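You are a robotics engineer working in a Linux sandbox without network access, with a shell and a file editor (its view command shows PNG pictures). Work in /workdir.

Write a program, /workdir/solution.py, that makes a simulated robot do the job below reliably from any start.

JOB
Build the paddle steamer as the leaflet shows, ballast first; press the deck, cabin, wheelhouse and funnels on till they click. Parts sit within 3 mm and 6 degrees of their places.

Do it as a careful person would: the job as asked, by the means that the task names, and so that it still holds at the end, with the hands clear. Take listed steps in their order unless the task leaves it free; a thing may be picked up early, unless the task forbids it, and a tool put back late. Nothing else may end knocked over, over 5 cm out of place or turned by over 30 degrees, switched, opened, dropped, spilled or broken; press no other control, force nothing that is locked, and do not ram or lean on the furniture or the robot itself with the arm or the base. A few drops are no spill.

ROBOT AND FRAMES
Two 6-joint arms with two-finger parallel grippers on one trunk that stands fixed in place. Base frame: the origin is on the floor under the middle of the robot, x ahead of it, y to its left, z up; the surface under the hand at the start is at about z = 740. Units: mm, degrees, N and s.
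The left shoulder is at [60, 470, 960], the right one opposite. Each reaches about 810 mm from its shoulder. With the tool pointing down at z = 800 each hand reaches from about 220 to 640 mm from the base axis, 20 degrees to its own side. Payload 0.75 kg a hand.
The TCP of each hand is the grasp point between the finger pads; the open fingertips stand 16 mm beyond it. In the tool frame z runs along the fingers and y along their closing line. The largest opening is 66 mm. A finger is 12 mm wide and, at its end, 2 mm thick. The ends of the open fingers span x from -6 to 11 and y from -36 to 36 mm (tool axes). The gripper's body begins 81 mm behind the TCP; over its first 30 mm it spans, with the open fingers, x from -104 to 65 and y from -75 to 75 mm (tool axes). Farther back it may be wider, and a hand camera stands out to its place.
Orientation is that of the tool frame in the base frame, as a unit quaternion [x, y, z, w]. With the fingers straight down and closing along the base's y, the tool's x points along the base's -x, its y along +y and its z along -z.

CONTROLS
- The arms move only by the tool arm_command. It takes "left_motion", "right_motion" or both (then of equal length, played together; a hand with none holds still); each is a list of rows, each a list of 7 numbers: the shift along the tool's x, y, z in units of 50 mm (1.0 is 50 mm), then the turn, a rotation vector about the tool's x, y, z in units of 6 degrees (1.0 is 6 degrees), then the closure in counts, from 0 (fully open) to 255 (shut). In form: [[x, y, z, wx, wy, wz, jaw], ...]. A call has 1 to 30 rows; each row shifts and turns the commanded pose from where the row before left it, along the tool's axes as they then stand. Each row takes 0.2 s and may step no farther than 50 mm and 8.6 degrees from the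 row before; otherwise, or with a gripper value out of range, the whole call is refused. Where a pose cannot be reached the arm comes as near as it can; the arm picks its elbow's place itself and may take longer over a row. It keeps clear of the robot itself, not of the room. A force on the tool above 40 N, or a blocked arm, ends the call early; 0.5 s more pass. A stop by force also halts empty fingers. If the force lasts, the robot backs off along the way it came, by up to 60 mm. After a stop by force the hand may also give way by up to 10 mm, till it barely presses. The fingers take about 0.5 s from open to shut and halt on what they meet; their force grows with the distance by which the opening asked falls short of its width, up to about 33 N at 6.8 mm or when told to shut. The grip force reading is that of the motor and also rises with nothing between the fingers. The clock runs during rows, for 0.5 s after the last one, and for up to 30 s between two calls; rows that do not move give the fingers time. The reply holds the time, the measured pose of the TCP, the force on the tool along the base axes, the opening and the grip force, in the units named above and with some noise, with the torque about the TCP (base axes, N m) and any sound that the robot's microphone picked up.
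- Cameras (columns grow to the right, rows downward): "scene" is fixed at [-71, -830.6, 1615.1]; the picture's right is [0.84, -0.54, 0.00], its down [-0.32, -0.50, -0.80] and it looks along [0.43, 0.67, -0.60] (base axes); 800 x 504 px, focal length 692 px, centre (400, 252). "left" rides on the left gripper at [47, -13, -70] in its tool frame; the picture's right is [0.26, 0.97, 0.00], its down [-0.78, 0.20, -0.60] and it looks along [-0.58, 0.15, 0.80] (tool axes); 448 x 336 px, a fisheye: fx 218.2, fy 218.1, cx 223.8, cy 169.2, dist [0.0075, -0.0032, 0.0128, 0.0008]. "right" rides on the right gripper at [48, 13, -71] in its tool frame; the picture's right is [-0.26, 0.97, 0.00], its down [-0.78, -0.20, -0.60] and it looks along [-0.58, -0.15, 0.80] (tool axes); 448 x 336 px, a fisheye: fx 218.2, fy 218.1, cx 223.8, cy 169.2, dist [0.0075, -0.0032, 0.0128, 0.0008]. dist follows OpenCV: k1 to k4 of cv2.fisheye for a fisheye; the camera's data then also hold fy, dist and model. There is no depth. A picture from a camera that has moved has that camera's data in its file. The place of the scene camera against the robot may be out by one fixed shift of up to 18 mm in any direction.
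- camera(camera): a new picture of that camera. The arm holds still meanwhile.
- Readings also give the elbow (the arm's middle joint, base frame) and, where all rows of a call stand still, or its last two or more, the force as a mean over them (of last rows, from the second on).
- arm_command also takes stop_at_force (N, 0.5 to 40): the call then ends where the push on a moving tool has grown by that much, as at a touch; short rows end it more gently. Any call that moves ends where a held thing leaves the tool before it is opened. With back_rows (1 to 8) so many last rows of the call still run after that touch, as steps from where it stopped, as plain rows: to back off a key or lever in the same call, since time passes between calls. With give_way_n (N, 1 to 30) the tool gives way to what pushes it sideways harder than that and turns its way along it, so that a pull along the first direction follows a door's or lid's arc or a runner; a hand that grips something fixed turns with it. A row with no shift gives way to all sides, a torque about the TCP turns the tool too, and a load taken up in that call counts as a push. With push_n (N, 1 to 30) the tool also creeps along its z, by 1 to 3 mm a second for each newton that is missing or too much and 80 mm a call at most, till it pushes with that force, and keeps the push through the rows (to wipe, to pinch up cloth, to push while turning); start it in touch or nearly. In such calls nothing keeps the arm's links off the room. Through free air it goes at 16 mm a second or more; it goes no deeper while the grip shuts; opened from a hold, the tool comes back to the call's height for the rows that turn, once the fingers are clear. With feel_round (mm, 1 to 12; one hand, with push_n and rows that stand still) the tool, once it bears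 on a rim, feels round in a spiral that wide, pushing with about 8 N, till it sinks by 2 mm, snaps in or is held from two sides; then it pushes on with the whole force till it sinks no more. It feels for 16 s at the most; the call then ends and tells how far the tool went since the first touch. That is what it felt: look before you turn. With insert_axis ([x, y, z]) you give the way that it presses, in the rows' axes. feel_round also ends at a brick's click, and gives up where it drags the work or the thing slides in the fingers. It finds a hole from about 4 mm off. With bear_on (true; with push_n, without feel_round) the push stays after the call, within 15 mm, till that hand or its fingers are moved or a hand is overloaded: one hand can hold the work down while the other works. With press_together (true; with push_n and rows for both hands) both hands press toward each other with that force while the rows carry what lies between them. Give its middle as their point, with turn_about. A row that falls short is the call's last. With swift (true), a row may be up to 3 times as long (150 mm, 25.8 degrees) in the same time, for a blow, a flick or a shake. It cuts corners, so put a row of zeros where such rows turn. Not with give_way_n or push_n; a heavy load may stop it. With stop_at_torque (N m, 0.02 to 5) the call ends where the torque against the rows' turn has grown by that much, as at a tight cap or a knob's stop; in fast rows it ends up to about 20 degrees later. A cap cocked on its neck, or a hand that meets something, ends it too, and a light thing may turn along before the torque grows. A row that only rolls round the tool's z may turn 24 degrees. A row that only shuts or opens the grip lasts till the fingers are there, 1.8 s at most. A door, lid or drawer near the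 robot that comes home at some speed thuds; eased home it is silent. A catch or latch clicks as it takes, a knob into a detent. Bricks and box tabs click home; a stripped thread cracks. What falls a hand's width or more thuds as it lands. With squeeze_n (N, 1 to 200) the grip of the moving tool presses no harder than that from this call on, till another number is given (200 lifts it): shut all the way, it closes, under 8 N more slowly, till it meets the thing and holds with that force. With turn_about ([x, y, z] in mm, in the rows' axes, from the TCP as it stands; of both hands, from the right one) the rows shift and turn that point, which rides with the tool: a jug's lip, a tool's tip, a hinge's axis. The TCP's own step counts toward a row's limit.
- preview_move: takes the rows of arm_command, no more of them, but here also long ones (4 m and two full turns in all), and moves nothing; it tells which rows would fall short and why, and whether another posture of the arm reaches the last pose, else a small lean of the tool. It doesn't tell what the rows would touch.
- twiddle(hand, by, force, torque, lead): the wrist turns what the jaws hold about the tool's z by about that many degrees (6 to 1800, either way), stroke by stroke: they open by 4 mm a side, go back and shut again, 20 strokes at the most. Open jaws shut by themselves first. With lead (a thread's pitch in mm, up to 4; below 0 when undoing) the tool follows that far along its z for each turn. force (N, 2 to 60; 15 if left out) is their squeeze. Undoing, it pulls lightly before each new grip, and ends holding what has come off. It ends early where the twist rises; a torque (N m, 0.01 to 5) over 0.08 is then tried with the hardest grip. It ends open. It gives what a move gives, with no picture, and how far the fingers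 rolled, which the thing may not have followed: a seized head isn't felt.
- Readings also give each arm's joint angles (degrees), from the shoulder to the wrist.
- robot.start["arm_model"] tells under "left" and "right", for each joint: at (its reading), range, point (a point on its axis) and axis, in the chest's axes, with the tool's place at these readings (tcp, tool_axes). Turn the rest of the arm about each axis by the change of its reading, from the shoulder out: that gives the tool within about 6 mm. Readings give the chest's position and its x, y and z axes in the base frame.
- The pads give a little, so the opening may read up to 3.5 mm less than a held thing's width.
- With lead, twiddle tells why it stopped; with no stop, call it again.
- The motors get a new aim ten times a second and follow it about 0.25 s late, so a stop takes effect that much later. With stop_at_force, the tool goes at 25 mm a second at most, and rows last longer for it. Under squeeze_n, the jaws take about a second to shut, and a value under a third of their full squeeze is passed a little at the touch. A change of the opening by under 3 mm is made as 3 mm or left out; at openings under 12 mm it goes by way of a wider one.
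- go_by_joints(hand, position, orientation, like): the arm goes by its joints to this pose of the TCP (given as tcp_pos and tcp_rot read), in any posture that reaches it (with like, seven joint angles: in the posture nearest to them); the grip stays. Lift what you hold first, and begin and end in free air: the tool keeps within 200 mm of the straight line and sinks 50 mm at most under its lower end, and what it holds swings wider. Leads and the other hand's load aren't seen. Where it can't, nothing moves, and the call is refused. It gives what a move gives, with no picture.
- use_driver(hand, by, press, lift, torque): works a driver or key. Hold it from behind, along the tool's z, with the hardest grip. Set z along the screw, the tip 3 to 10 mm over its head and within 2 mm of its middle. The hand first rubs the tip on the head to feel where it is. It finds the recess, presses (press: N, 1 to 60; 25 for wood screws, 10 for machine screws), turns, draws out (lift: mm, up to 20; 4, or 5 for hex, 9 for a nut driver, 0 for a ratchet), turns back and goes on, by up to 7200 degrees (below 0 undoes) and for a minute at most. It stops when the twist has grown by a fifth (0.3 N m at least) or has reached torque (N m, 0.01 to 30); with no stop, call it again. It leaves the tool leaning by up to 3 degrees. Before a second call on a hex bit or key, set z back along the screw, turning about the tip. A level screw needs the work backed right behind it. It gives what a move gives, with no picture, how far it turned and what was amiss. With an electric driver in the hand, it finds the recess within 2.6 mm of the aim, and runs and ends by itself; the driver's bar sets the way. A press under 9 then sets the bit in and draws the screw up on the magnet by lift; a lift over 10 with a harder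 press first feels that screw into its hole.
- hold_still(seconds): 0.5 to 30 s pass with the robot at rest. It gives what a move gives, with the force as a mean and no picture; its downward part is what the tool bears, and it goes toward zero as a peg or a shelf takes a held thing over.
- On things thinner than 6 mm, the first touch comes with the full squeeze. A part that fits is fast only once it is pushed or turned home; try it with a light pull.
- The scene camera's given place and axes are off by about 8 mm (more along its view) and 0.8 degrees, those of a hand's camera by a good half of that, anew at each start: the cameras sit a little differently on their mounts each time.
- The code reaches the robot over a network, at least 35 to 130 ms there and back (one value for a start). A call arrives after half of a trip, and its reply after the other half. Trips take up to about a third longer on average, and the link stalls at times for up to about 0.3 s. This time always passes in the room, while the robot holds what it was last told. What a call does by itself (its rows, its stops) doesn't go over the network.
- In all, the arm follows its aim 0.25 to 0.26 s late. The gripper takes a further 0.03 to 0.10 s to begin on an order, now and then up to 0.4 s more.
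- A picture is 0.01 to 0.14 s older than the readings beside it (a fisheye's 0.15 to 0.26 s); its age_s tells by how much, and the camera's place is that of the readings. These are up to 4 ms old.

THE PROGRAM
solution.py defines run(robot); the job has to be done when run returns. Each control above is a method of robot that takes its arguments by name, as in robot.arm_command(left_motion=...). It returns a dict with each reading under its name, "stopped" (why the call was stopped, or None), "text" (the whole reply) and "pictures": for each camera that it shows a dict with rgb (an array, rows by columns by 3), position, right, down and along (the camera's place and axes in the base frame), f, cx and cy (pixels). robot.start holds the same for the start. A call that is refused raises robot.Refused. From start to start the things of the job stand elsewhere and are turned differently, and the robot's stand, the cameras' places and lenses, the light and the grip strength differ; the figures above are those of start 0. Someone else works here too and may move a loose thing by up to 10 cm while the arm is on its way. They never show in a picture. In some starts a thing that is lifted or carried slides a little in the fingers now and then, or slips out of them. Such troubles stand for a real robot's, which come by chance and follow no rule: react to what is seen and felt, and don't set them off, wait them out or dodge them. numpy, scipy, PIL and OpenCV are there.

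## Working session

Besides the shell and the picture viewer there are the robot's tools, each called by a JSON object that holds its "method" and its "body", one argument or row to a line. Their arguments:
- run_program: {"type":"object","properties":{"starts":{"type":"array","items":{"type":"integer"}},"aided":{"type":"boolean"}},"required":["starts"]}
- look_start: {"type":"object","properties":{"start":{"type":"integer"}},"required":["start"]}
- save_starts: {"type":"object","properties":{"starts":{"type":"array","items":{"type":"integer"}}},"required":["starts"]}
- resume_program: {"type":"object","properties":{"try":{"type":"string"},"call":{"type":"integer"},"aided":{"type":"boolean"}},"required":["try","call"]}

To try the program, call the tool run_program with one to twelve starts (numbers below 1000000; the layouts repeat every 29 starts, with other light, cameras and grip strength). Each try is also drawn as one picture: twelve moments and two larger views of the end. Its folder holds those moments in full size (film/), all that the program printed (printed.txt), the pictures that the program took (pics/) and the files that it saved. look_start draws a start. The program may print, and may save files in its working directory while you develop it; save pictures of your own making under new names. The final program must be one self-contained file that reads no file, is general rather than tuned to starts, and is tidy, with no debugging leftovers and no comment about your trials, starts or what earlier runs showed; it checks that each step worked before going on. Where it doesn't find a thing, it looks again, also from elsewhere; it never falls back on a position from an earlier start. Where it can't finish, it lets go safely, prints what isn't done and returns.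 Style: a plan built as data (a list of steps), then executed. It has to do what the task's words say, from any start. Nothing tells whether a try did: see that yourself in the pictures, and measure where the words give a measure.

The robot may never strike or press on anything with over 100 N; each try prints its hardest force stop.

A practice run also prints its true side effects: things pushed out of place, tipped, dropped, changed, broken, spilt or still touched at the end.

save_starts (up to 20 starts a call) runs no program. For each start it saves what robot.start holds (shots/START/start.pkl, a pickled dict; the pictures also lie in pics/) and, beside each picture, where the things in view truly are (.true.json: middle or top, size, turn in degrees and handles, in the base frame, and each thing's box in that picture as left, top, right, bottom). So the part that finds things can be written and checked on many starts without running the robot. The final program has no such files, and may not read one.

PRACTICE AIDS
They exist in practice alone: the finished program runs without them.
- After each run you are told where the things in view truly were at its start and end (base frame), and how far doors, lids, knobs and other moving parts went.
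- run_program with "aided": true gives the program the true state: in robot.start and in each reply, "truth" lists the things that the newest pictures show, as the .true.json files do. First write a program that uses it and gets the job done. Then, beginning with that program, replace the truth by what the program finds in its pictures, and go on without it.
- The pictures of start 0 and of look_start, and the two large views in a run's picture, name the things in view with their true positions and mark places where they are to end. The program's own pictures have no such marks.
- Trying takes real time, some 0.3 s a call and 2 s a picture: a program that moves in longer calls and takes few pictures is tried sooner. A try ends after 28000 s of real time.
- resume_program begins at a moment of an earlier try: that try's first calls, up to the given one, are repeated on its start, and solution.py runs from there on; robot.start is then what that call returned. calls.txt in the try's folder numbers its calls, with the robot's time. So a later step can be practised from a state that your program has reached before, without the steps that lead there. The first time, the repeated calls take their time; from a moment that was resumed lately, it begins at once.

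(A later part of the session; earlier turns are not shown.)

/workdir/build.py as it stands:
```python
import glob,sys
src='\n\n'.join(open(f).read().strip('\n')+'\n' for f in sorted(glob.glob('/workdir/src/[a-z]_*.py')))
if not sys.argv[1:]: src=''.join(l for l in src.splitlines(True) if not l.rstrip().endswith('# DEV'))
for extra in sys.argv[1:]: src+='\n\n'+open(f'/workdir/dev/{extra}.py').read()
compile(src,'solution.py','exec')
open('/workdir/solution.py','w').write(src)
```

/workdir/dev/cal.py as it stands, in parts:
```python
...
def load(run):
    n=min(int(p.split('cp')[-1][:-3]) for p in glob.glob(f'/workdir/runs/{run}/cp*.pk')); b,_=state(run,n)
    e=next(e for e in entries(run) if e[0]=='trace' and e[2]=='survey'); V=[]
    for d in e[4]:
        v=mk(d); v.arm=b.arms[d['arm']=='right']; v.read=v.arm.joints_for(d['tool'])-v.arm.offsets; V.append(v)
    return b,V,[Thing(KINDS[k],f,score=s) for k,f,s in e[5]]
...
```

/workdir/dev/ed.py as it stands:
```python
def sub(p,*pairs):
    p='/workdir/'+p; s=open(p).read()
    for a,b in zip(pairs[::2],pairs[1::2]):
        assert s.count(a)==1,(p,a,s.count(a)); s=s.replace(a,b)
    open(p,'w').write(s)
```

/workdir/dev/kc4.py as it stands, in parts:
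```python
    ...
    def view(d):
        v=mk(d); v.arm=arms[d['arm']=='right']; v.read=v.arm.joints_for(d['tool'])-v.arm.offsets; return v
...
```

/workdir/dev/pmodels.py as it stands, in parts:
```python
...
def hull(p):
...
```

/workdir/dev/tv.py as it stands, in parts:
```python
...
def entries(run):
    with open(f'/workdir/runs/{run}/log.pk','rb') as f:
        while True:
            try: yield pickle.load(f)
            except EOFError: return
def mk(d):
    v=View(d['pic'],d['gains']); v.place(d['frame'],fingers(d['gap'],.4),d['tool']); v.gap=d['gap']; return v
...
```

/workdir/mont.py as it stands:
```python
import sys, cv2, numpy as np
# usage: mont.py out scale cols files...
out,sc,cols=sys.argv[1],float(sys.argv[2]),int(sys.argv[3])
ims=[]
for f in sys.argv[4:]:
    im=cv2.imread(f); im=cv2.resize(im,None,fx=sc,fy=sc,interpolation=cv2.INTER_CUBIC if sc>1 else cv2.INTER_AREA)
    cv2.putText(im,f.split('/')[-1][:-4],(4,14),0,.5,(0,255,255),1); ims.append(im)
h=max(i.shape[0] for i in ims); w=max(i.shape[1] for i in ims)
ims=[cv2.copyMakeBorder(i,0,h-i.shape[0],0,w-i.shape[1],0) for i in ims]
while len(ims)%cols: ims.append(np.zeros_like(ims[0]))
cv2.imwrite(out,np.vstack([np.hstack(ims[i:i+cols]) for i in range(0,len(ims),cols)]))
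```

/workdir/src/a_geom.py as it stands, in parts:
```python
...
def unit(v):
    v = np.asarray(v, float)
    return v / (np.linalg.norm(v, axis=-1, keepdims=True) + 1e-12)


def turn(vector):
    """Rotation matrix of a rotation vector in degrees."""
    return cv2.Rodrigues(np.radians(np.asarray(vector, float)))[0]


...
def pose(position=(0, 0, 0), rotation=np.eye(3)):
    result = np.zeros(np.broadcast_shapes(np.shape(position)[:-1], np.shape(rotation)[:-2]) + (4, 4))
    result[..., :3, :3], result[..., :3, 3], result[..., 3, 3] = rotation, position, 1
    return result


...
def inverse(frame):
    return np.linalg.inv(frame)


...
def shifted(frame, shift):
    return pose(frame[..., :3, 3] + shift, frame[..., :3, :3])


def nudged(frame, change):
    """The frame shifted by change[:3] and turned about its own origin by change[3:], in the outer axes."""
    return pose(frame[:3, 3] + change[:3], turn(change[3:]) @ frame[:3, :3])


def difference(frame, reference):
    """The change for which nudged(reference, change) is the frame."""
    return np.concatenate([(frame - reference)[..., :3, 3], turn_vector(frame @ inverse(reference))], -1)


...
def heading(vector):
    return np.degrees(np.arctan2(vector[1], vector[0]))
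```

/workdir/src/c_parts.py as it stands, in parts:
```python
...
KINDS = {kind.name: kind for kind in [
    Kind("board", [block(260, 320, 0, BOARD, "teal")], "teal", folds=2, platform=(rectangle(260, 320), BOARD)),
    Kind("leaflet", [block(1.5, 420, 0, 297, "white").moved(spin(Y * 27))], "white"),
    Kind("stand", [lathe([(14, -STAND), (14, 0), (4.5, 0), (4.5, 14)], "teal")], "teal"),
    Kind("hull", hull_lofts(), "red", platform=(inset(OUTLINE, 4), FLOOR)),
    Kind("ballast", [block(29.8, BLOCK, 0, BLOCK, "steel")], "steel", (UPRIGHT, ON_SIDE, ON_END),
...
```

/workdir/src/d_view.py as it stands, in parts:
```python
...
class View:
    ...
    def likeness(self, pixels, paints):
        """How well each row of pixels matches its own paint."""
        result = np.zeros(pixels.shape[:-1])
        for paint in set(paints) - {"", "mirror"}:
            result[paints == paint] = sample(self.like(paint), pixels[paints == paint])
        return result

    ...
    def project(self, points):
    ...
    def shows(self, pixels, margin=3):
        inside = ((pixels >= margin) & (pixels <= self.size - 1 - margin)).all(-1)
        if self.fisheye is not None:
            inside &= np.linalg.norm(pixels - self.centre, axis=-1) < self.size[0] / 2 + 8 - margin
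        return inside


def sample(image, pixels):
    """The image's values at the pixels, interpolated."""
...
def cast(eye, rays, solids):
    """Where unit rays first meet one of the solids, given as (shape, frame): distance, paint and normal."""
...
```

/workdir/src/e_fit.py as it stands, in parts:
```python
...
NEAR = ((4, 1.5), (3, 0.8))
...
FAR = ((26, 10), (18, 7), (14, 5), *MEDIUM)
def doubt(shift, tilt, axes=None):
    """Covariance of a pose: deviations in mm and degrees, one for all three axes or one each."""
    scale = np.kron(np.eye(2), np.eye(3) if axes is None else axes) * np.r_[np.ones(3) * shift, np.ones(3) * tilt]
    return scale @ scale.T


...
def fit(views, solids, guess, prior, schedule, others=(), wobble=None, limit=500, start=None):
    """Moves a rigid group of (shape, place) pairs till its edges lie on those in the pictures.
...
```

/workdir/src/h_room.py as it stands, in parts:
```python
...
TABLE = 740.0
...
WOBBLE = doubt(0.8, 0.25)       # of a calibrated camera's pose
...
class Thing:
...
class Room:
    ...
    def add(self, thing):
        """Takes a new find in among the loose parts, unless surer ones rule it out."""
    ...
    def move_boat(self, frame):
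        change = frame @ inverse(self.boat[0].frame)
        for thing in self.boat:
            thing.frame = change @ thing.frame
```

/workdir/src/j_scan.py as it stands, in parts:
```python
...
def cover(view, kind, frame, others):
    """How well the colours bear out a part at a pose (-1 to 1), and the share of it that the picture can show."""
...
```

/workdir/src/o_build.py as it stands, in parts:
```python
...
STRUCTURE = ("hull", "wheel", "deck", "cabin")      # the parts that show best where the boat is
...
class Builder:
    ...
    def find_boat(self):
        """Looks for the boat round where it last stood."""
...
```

```bash
cd /workdir/dev; cat ld.py | head -20; cat > q30.py <<'E'
from tv import *
import glob, random
rng=np.random.default_rng(int(sys.argv[2])); out=[]
def colours(room,view):
    marks=[]
    for thing in room.boat:
        if thing.kind.paint!='tan':
            others=[o.solid for o in room.things if o is not thing]
            c,s=cover(view,thing.kind,thing.frame,others); marks.append((thing.kind.name,c,s))
    return marks
def probe(room,view):
    points=np.vstack([t.skin for t in room.boat]); rays=unit(points[::len(points)//1500]-view.eye)
    d,paints,_=cast(view.eye,rays,[t.solid for t in room.boat]); d2,_,_=cast(view.eye,rays,[t.solid for t in room.held])
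    px=view.project(view.eye+rays); ok=(paints!='')&(paints!='tan')&(paints!='mirror')&(d<d2)&view.shows(px)&(sample(view.open,px)>.5)
    return view.likeness(px[ok],paints[ok]).sum()/(ok.sum()+1e-9), ok.sum()
for d in sorted(glob.glob('/workdir/runs/'+sys.argv[1])):
    run=d.split('/')[-1]; seen=set()
    for e in entries(run):
        if e[0]=='trace' and e[2]=='aim' and e[3] not in seen and any(k=='deck' for k,_,_ in e[5][1:]):
            seen.add(e[3]); v=mk(e[4][0])
            for k in range(3):
                T=[Thing(KINDS[n],f.copy()) for n,f,s in e[5]]; room=Room(); room.held,room.boat=T[:1],T[1:]; hull=room.boat[0]; true=hull.frame.copy()
                if k:
                    a=rng.uniform(0,2*np.pi); r=rng.uniform(8,30) if k==1 else rng.uniform(30,100)
                    room.move_boat(nudged(true,np.array([r*np.cos(a),r*np.sin(a),0,0,0,rng.uniform(-1,1)*r/4])))
                main=[t for t in room.boat if t.kind.name in STRUCTURE]
                guess=pose([*hull.frame[:2,3],TABLE],turn(Z*heading(hull.frame[:3,0])))
                f=fit([v],[(t.kind.shape,inverse(hull.frame)@t.frame) for t in main],guess,doubt([4,4,1.5],[.7,.7,2]),FAR[2:],[t.solid for t in room.things if t not in main])
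                room.move_boat(f.frame); at=inverse(true)@T[0].frame[:,3]*[1,1,0,1]+[0,0,40,0]
                out.append((run,e[1],e[3],k,np.linalg.norm((f.frame@at-true@at)[:2]),f.quality,f.length,probe(room,v),colours(room,v)))
pickle.dump(out,open(f'/tmp/q30_{sys.argv[2]}.pk','wb'))
E
export OMP_NUM_THREADS=1 OPENBLAS_NUM_THREADS=1; time ( python q30.py '034*' 1 & python q30.py '027*' 2; wait )
```

```text
from core import *
from fake import Fake
def load(s,run='012'):
    L=pickle.load(open(f'/workdir/runs/{run}_start{s}/log.pkl','rb')); R=Fake(s); arms=[Arm(R,n) for n in ('left','right')]; V=[]
    for l in L:
        a=arms[l['arm']=='right']; v=View(l['pic'],a.gains); v.arm,v.read,v.gap,v.tag,v.truth=a,l['read'],l['gap'],l['tag'],l['truth']; V.append(a.placed(v))
    return arms,V
NAME={'hull':'hull','ballast':'ballast','wheelhouse':'wheelhouse','paddle':'wheel','funnel top':'funnel top','lifebuoy':'lifebuoy','barrel':'barrel','mast':'mast','pennant':'pennant','deck':'deck','cabin':'cabin','steamer funnel':'funnel'}
def kname(t): return next(v for k,v in NAME.items() if k in t['name'])
def draw(view,items,sc=2,others=(),gamma=.8,col=(255,0,255),img=None):
    im=img if img is not None else cv2.resize((255*(view.rgb.clip(0,255)/255)**gamma).astype('u1'),None,fx=sc,fy=sc,interpolation=cv2.INTER_CUBIC)
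    for sh,T in items:
        e=Edges(view,sh,T,[b for b in [*items,*others] if b[1] is not T],3000)
        for p in (e.pixels+.5)*sc-.5: cv2.circle(im,(int(round(p[0])),int(round(p[1]))),0 if sc<3 else 1,col,-1)
    return im
def zoom(v,items,centre,half,n=300,others=(),gamma=.8,text=''):
    z=unit(np.array(centre)-v.eye); r=unit(np.cross(v.frame[:3,1],z)); d=np.cross(z,r)
    dist=np.linalg.norm(np.array(centre)-v.eye)
    w=View(dict(rgb=np.zeros((n,n,3)),f=n/2/half*dist,cx=n/2,cy=n/2)); w.frame=pose(v.eye,np.c_[r,d,z]); w.fingers=v.fingers
    g=np.stack(np.meshgrid(np.arange(n),np.arange(n)),-1); uv=v.project(v.eye+w.rays(g)*100).astype('f4')
real	1m9.584s
user	2m8.197s
sys	0m1.851s
```

```bash
cd /workdir/dev; cat > q31.py <<'E'
import pickle,numpy as np
O=pickle.load(open('/tmp/q30_1.pk','rb'))+pickle.load(open('/tmp/q30_2.pk','rb'))
A=np.array([(o[3],o[4],o[5],o[6],*o[7]) for o in O]); np.set_printoptions(suppress=True,precision=2,linewidth=200)
good=A[:,1]<2.5; bad=A[:,1]>6
print(len(A),good.sum(),bad.sum(),(~good&~bad).sum())
print('k0 good',(good&(A[:,0]==0)).sum(),(A[:,0]==0).sum())
for nm,m in (('good',good),('bad',bad)):
    print(nm,'q',np.percentile(A[m,2],[0,1,5,25,50,75,95,99,100]),'col',np.percentile(A[m,4],[0,1,5,25,50,75,95,99,100]),'n',np.percentile(A[m,5],[0,1,5,50]))
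print('bad accepted now',(bad&((A[:,2]>=.2)|(A[:,3]<250))).sum(), 'by len',(bad&(A[:,3]<250)).sum())
print('good lowest colour'); 
for i in [i for i in np.argsort(A[:,4]) if good[i]][:12]: print(O[i][:3],A[i])
print('bad highest colour')
for i in [i for i in np.argsort(-A[:,4]) if bad[i]][:12]: print(O[i][:3],A[i])
print('good lowest q')
for i in [i for i in np.argsort(A[:,2]) if good[i]][:10]: print(O[i][:3],A[i])
print('bad highest q')
for i in [i for i in np.argsort(-A[:,2]) if bad[i]][:10]: print(O[i][:3],A[i])
E
python q31.py
```

```text
774 314 453 7
k0 good 258 258
good q [0.21 0.22 0.26 0.34 0.4  0.45 0.5  0.53 0.61] col [0.   0.   0.38 0.79 0.86 0.89 0.93 0.97 0.99] n [  0.     0.    37.65 464.  ]
bad q [0.   0.01 0.02 0.03 0.05 0.09 0.24 0.3  0.35] col [0.   0.   0.   0.03 0.13 0.35 0.65 0.78 0.84] n [  0.    0.   14.2 437. ]
bad accepted now 54 by len 25
good lowest colour
('034_start103', 320, 'port barrel') [  0.     0.01   0.47 383.5    0.     0.  ]
('027_start68', 269, 'port barrel') [  0.     0.     0.61 399.72   0.     0.  ]
('034_start106', 337, 'starboard barrel') [  0.     0.     0.29 660.08   0.    54.  ]
('027_start63', 326, 'port barrel') [  0.     0.01   0.47 406.24   0.     0.  ]
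('034_start99', 338, 'port barrel') [  0.     0.     0.29 709.48   0.    21.  ]
('034_start96', 335, 'starboard barrel') [  0.     0.     0.35 613.02   0.    16.  ]
('027_start62', 277, 'port barrel') [  0.     0.01   0.44 429.69   0.     0.  ]
('034_start91', 271, 'port barrel') [  1.     0.04   0.45 425.69   0.     0.  ]
('034_start91', 297, 'starboard barrel') [  0.     0.01   0.31 583.36   0.    10.  ]
('034_start91', 271, 'port barrel') [  0.     0.01   0.45 425.71   0.     0.  ]
('027_start67', 333, 'port barrel') [  0.     0.     0.51 455.04   0.     0.  ]
('034_start94', 306, 'port barrel') [  0.     0.     0.45 403.12   0.     0.  ]
bad highest colour
('034_start86', 466, 'aft funnel') [  1.    11.42   0.05 640.07   0.84 487.  ]
('027_start63', 664, 'mast') [  1.     8.95   0.06 449.69   0.83 395.  ]
('027_start63', 520, 'aft funnel') [  1.    12.45   0.29 881.67   0.81 647.  ]
('027_start64', 737, 'pennant') [  2.    98.8    0.02 148.63   0.8   63.  ]
('027_start77', 288, 'port barrel') [  1.    20.1    0.14 561.99   0.78 178.  ]
('034_start94', 328, 'starboard barrel') [  1.    12.07   0.21 671.82   0.78 369.  ]
('027_start70', 323, 'port barrel') [   1.      6.76    0.27 1037.44    0.78  355.  ]
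('027_start66', 490, 'fore funnel') [  1.    14.17   0.34 669.46   0.77 476.  ]
('027_start70', 487, 'aft funnel') [  1.    20.03   0.23 710.48   0.76 613.  ]
('027_start70', 430, 'cabin') [  1.    15.62   0.25 237.34   0.76   7.  ]
('027_start63', 437, 'cabin') [  1.    16.93   0.04 194.28   0.75  21.  ]
('027_start58', 287, 'port barrel') [  2.    78.     0.04 567.07   0.74  68.  ]
good lowest q
('027_start77', 730, 'pennant') [  0.     0.11   0.21 446.91   0.8  184.  ]
('034_start106', 761, 'pennant') [  0.     0.35   0.22 564.74   0.77 354.  ]
('034_start95', 694, 'pennant') [  0.     0.18   0.22 570.26   0.79 416.  ]
('027_start61', 662, 'mast') [  1.     0.02   0.22 605.24   0.85 447.  ]
('034_start89', 729, 'mast') [  1.     0.05   0.22 448.91   0.75 142.  ]
('027_start67', 484, 'cabin') [  0.     0.04   0.22 225.25   0.91  33.  ]
('027_start64', 737, 'pennant') [  0.     0.27   0.23 199.1    0.93 177.  ]
('034_start99', 731, 'pennant') [  0.     0.     0.23 583.22   0.73 311.  ]
('034_start91', 658, 'pennant') [  1.     0.19   0.24 562.65   0.74 243.  ]
('027_start70', 833, 'pennant') [  1.     0.11   0.25 568.2    0.78 359.  ]
bad highest q
('034_start89', 499, 'cabin') [  2.    51.1    0.35 314.21   0.02 108.  ]
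('027_start66', 490, 'fore funnel') [  1.    14.17   0.34 669.46   0.77 476.  ]
('034_start94', 538, 'fore funnel') [  1.    20.55   0.33 608.91   0.73 474.  ]
('027_start67', 704, 'fore funnel top') [  1.    16.03   0.32 558.9    0.45 594.  ]
('027_start58', 471, 'aft funnel') [  1.    26.87   0.3  634.71   0.64 596.  ]
('027_start60', 777, 'fore funnel') [  2.    30.02   0.3  605.01   0.39 522.  ]
('034_start96', 638, 'fore funnel top') [  1.    18.63   0.3  570.73   0.42 643.  ]
('027_start63', 628, 'wheelhouse') [  1.    27.79   0.29 531.84   0.63 443.  ]
('034_start86', 409, 'cabin') [  2.    79.96   0.29 235.69   0.06 100.  ]
('027_start77', 522, 'fore funnel') [  1.    19.96   0.29 710.74   0.64 507.  ]
```

```bash
cd /workdir/dev; python - <<'E'
s=open('q30.py').read()
s=s.replace("probe(room,v),colours(room,v)))","probe(room,v),second(room,v)))")
s=s.replace("for d in sorted(glob","""def second(room,v):
    hull=room.boat[0]; r=[]
    for group in (room.boat,[t for t in room.boat if t.kind.name!='deck']):
        g=fit([v],[(t.kind.shape,inverse(hull.frame)@t.frame) for t in group],hull.frame,doubt(.7,.3),NEAR,[t.solid for t in room.things if t not in group],limit=150)
        r+=[g.quality,g.length]
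    return r
for d in sorted(glob""",1)
open('q30.py','w').write(s)
E
export OMP_NUM_THREADS=1 OPENBLAS_NUM_THREADS=1; time ( python q30.py '034*' 1 & python q30.py '027*' 2; wait )
cat > q31.py <<'E'
import pickle,numpy as np
O=pickle.load(open('/tmp/q30_1.pk','rb'))+pickle.load(open('/tmp/q30_2.pk','rb'))
A=np.array([(o[3],o[4],o[5],o[6],*o[7],*o[8]) for o in O]); np.set_printoptions(suppress=True,precision=2,linewidth=200)
good=A[:,1]<2.5; bad=A[:,1]>6; S=np.array([o[2] for o in O])
for s in dict.fromkeys(S):
    g,b=good&(S==s),bad&(S==s)
    print(f'{s:20}',*[f'| {n} good {np.percentile(A[g,c],[0,10,50])} bad {np.percentile(A[b,c],[75,90,100])}' for n,c in (('q',2),('all',6),('nodeck',8))],'len',A[g,7].min().round(),A[g,9].min().round())
E
python q31.py
```

```text
port barrel          | q good [0.29 0.35 0.45] bad [0.07 0.16 0.27] | all good [0.28 0.36 0.43] bad [0.08 0.17 0.37] | nodeck good [0.   0.   0.29] bad [0.03 0.09 0.35] len 192.0 0.0
starboard barrel     | q good [0.27 0.3  0.36] bad [0.07 0.12 0.21] | all good [0.27 0.33 0.4 ] bad [0.06 0.11 0.21] | nodeck good [0.03 0.18 0.35] bad [0.03 0.06 0.21] len 244.0 50.0
port lifebuoy        | q good [0.27 0.37 0.41] bad [0.07 0.13 0.16] | all good [0.28 0.41 0.44] bad [0.07 0.12 0.14] | nodeck good [0.28 0.43 0.46] bad [0.07 0.11 0.15] len 816.0 608.0
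starboard lifebuoy   | q good [0.31 0.32 0.4 ] bad [0.11 0.16 0.2 ] | all good [0.35 0.35 0.41] bad [0.08 0.15 0.19] | nodeck good [0.34 0.37 0.44] bad [0.07 0.12 0.19] len 447.0 316.0
cabin                | q good [0.22 0.27 0.35] bad [0.13 0.19 0.35] | all good [0.24 0.27 0.36] bad [0.09 0.12 0.26] | nodeck good [0.27 0.28 0.4 ] bad [0.07 0.12 0.51] len 192.0 85.0
aft funnel           | q good [0.35 0.37 0.41] bad [0.1 0.2 0.3] | all good [0.35 0.38 0.42] bad [0.09 0.13 0.24] | nodeck good [0.39 0.4  0.44] bad [0.08 0.12 0.29] len 619.0 359.0
fore funnel          | q good [0.34 0.44 0.47] bad [0.14 0.27 0.34] | all good [0.31 0.43 0.47] bad [0.09 0.15 0.32] | nodeck good [0.39 0.49 0.53] bad [0.08 0.14 0.44] len 676.0 453.0
wheelhouse           | q good [0.37 0.4  0.46] bad [0.11 0.18 0.29] | all good [0.36 0.44 0.5 ] bad [0.1  0.13 0.28] | nodeck good [0.4  0.48 0.57] bad [0.11 0.14 0.32] len 483.0 363.0
mast                 | q good [0.22 0.26 0.31] bad [0.05 0.08 0.15] | all good [0.36 0.36 0.41] bad [0.05 0.07 0.18] | nodeck good [0.35 0.39 0.43] bad [0.05 0.07 0.2 ] len 471.0 296.0
aft funnel top       | q good [0.3  0.34 0.41] bad [0.11 0.21 0.26] | all good [0.38 0.39 0.44] bad [0.09 0.14 0.18] | nodeck good [0.4  0.41 0.48] bad [0.08 0.14 0.17] len 982.0 690.0
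fore funnel top      | q good [0.27 0.33 0.41] bad [0.1  0.27 0.32] | all good [0.38 0.43 0.48] bad [0.07 0.19 0.23] | nodeck good [0.4  0.46 0.53] bad [0.06 0.19 0.23] len 909.0 674.0
pennant              | q good [0.21 0.22 0.26] bad [0.06 0.08 0.13] | all good [0.33 0.34 0.39] bad [0.06 0.08 0.14] | nodeck good [0.34 0.37 0.42] bad [0.06 0.09 0.16] len 447.0 249.0
real	1m26.315s
user	2m39.163s
sys	0m1.177s
```

```bash
cd /workdir; sed -n 66,84p src/o_build.py; sed -n 112,120p src/o_build.py; sed -n 170,182p src/o_build.py;  sed -n 284,296p src/o_build.py; sed -n 342,372p src/o_build.py
```

```text
def sight_boat(room, views):
    """Brings the boat's place up to date. False if the pictures show something else where it should be."""
    hull, main = room.boat[0], [thing for thing in room.boat if thing.kind.name in STRUCTURE]
    guess = pose([*hull.frame[:2, 3], TABLE], turn(Z * heading(hull.frame[:3, 0])))
    found = fit(views, [(thing.kind.shape, inverse(hull.frame) @ thing.frame) for thing in main], guess,
                doubt([4, 4, 1.5], [0.7, 0.7, 2]), FAR[2:], [thing.solid for thing in room.things if thing not in main],
                WOBBLE if len(views) > 1 else None)
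    trace("boat", "", q=found.quality, length=found.length, moved=difference(found.frame, hull.frame), z=found.frame[2, 3] - TABLE)  # DEV
    if found.quality < (0.2 if any(thing.kind.name == "deck" for thing in main) else 0.45):
        return found.length < 250
    room.move_boat(found.frame)
    return True


def boat_by_colour(room, views):
    """The place round its last one at which the pictures show most of the boat's colours."""
    old = best = room.boat[0].frame
class Builder:
    def __init__(self, robot):
        self.room, self.arms = Room(), [Arm(robot, name) for name in ("left", "right")]
        self.fitted = {}        # the part of each step that is done
        self.boat_lost = False
        self.troubles = []      # where parts lay that could not be taken

    # Looking


    def find_boat(self):
        """Looks for the boat round where it last stood."""
        room, views = self.room, []
        for distance in (260, 200):
            views += self.watch(room.boat[0].middle, distance, 2, views)
            trace("reboat", "", views[-2:], [(t.kind.name, t.frame, 0) for t in room.boat], moved=difference(boat_by_colour(room, views[-2:]), room.boat[0].frame))  # DEV
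            room.move_boat(boat_by_colour(room, views[-2:]))
            self.boat_lost = not sight_boat(room, views[-2:])
            if not self.boat_lost:
                return
        raise Mishap("the boat was not found")


    def aim(self, arm, step, twin):
        """The tool's pose at which the part is seated, by a new picture; and that picture."""
        room, view = self.room, arm.snap()
        held = regard(room, arm, view)
        self.boat_lost = not sight_boat(room, [view])
        if self.boat_lost:
            trace("lost", step.name, [view], [(t.kind.name, t.frame, 0) for t in room.held + room.boat])  # DEV
            raise Mishap("the boat is not where it was")
        seat = carrier_pose(room, [view], self.fitted[step.on]) @ step.place @ twin @ inverse(held)
        trace("aim", step.name, [view], [(t.kind.name, t.frame, 0) for t in room.held + room.boat], off=difference(arm.tool @ held, seat @ held))  # DEV
        return seat, view

    # The steps

    def attempt(self, step):
        """Brings the step's part to its place, or to where it can be gripped better."""
        room, kind = self.room, KINDS[step.kind]
        arm = next((arm for arm in self.arms if arm.load), None)
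        if not (arm and arm.clicked and step.click):
            if self.boat_lost:
                self.find_boat()
            thing = arm.load if arm else self.find(kind)
            goal = self.fitted[step.on].frame @ step.place if step.on else berth(room, thing)
            if not (step.on or arm) and (abs(difference(thing.frame, goal)) < [25, 20, 5, 5, 5, 10]).all():
                room.loose.remove(thing)
                room.boat.append(thing)
                self.fitted[step.name] = thing
                return
            route = Route(room, self.arms, thing, goal, bool(step.on))
            arm = arm or self.pick(route)
            frame, final = route.best_destination(arm)
            if not (final and step.on):
                return self.put_down(arm, frame)
            self.insert(arm, step, inverse(goal) @ frame)
        thing = self.fitted[step.name] = arm.load
        thing.frame = self.fitted[step.on].frame @ step.place
        self.release(arm, room.boat)
        views = [arm.snap()]
        if step.click:
            self.boat_lost = not sight_boat(room, views)
        else:
            self.confirm(step, views)
```

```bash
cd /workdir/dev; python - <<'E'
from ed import sub
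sub('src/o_build.py',
'''def sight_boat(room, views):
    """Brings the boat's place up to date. False if the pictures show something else where it should be."""
    hull, main = room.boat[0], [thing for thing in room.boat if thing.kind.name in STRUCTURE]
    guess = pose([*hull.frame[:2, 3], TABLE], turn(Z * heading(hull.frame[:3, 0])))
    found = fit(views, [(thing.kind.shape, inverse(hull.frame) @ thing.frame) for thing in main], guess,
                doubt([4, 4, 1.5], [0.7, 0.7, 2]), FAR[2:], [thing.solid for thing in room.things if thing not in main],
                WOBBLE if len(views) > 1 else None)
''','''def sight_boat(room, views, sure=False):
    """Brings the boat's place up to date. False if the pictures show something else where it should be.

    The small parts sit with some play, so they do not help to place the boat, only to recognise it.
    """
    hull, main = room.boat[0], [thing for thing in room.boat if thing.kind.name in STRUCTURE]

    def match(parts, guess, prior, schedule):
        solids = [(thing.kind.shape, inverse(hull.frame) @ thing.frame) for thing in parts]
        others = [thing.solid for thing in room.things if thing not in parts]
        return fit(views, solids, guess, prior, schedule, others, WOBBLE if len(views) > 1 else None)

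    level = pose([*hull.frame[:2, 3], TABLE], turn(Z * heading(hull.frame[:3, 0])))
    found = match(main, level, doubt([4, 4, 1.5], [0.7, 0.7, 2]), FAR[2:])
''',
'''    if found.quality < (0.2 if any(thing.kind.name == "deck" for thing in main) else 0.45):
        return found.length < 250
''','''    least = 0.19 if any(thing.kind.name == "deck" for thing in main) else 0.45
    if found.quality < least and match(room.boat, found.frame, doubt(0.7, 0.3), NEAR).quality < least:
        if found.length < 250 or not sure:
            return found.length < 250
''',
'''        self.boat_lost = False
        self.troubles''','''        self.boat_lost = False
        self.boat_sure = False  # it has just been looked for, and one poor picture does not count against that
        self.troubles''',
'''self.boat_lost = not sight_boat(room, [view])
''','''self.boat_lost = not sight_boat(room, [view], self.boat_sure)
''',
'''            if self.boat_lost:
                self.find_boat()
''','''            self.boat_sure = self.boat_lost
            if self.boat_lost:
                self.find_boat()
''')
sub('src/o_build.py','''        if found.length < 250 or not sure:
            return found.length < 250
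''','''        hidden = found.length < 250
        if hidden or not sure:
            return hidden
''')
E
cd ..; python build.py; cd dev; cat core.py | head; cat > q32.py <<'E'
from tv import *
import glob
n=bad=0
for d in sorted(glob.glob('/workdir/runs/034*'))[:5]:
    for e in entries(d.split('/')[-1]):
        if e[0]=='trace' and e[2]=='aim' and e[3] in ('pennant','mast','cabin','fore ballast'):
            v=mk(e[4][0]); T=[Thing(KINDS[n],f.copy()) for n,f,s in e[5]]; room=Room(); room.held,room.boat=T[:1],T[1:]; true=T[1].frame.copy()
            a=sight_boat(room,[v]); m=np.linalg.norm(difference(T[1].frame,true)[:3])
            room.move_boat(shifted(true,60*X)); b=sight_boat(room,[v]); c=sight_boat(room,[v],True)
            print(e[3],a,round(m,1),b,c,end=' | ')
E
python q32.py
```

```text
import glob as _g
for _f in sorted(_g.glob('/workdir/src/[a-z]_*.py')):
    exec(compile(open(_f).read(),_f,'exec'),globals())
import pickle, json, time, sys, os
np.set_printoptions(suppress=True,precision=2,linewidth=200)
def sheet(ims,cols,out='/workdir/v/m.png'):
    ims=list(ims)
    while len(ims)%cols: ims.append(ims[0]*0)
    cv2.imwrite(out,np.vstack([np.hstack(ims[i:i+cols]) for i in range(0,len(ims),cols)])[...,::-1])
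def plot(series,title='',w=500,h=380,line=False):Traceback (most recent call last):
  File "/workdir/dev/q32.py", line 8, in <module>
    a=sight_boat(room,[v]); m=np.linalg.norm(difference(T[1].frame,true)[:3])
  File "/workdir/src/o_build.py", line 82, in sight_boat
    trace("boat", "", q=found.quality, length=found.length, moved=difference(found.frame, hull.frame), z=found.frame[2, 3] - TABLE)  # DEV
    ^^^^^
NameError: name 'trace' is not defined. Did you mean: 'travel'? Or did you forget to import 'trace'?
```

```bash
cd /workdir/dev; sed -i 's/^n=bad=0/import core; core.trace=lambda *a,**k: None/' q32.py; OMP_NUM_THREADS=1 python q32.py; echo; cd ..; python mont.py v/m.png 1 3 $(for s in 203 210; do ls runs/035_start$s/pics/*_*.png | sort -t/ -k4 -n | tail -3; done)
```

```text
fore ballast True 0.2 False True | fore ballast True 0.0 True True | cabin True 0.0 False True | cabin True 0.0 True True | mast True 0.2 False True | mast True 0.2 False True | pennant True 0.0 False True | pennant True 0.0 False True | fore ballast True 0.0 True True | fore ballast True 0.0 True True | cabin True 0.0 False True | cabin True 0.1 False True | mast True 0.0 False True | mast True 0.0 False True | pennant True 0.2 False True | pennant True 0.0 False True | fore ballast True 0.0 False True | fore ballast True 0.0 True True | cabin True 0.2 False True | cabin True 0.0 False True | mast True 0.0 False True | mast True 0.0 False True | pennant True 0.1 False True | pennant True 0.1 False True | fore ballast True 0.0 True True | fore ballast True 0.0 True True | cabin True 0.2 False True | cabin True 0.1 False True | mast True 0.1 False True | mast True 0.0 False True | pennant True 0.1 False True | pennant True 0.1 False True | fore ballast True 0.0 True True | fore ballast True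 0.0 True True | cabin True 0.2 True True | cabin True 0.1 True True | mast True 0.2 False True | mast True 0.1 False True | pennant True 0.0 False True | pennant True 0.0 False True | 
```

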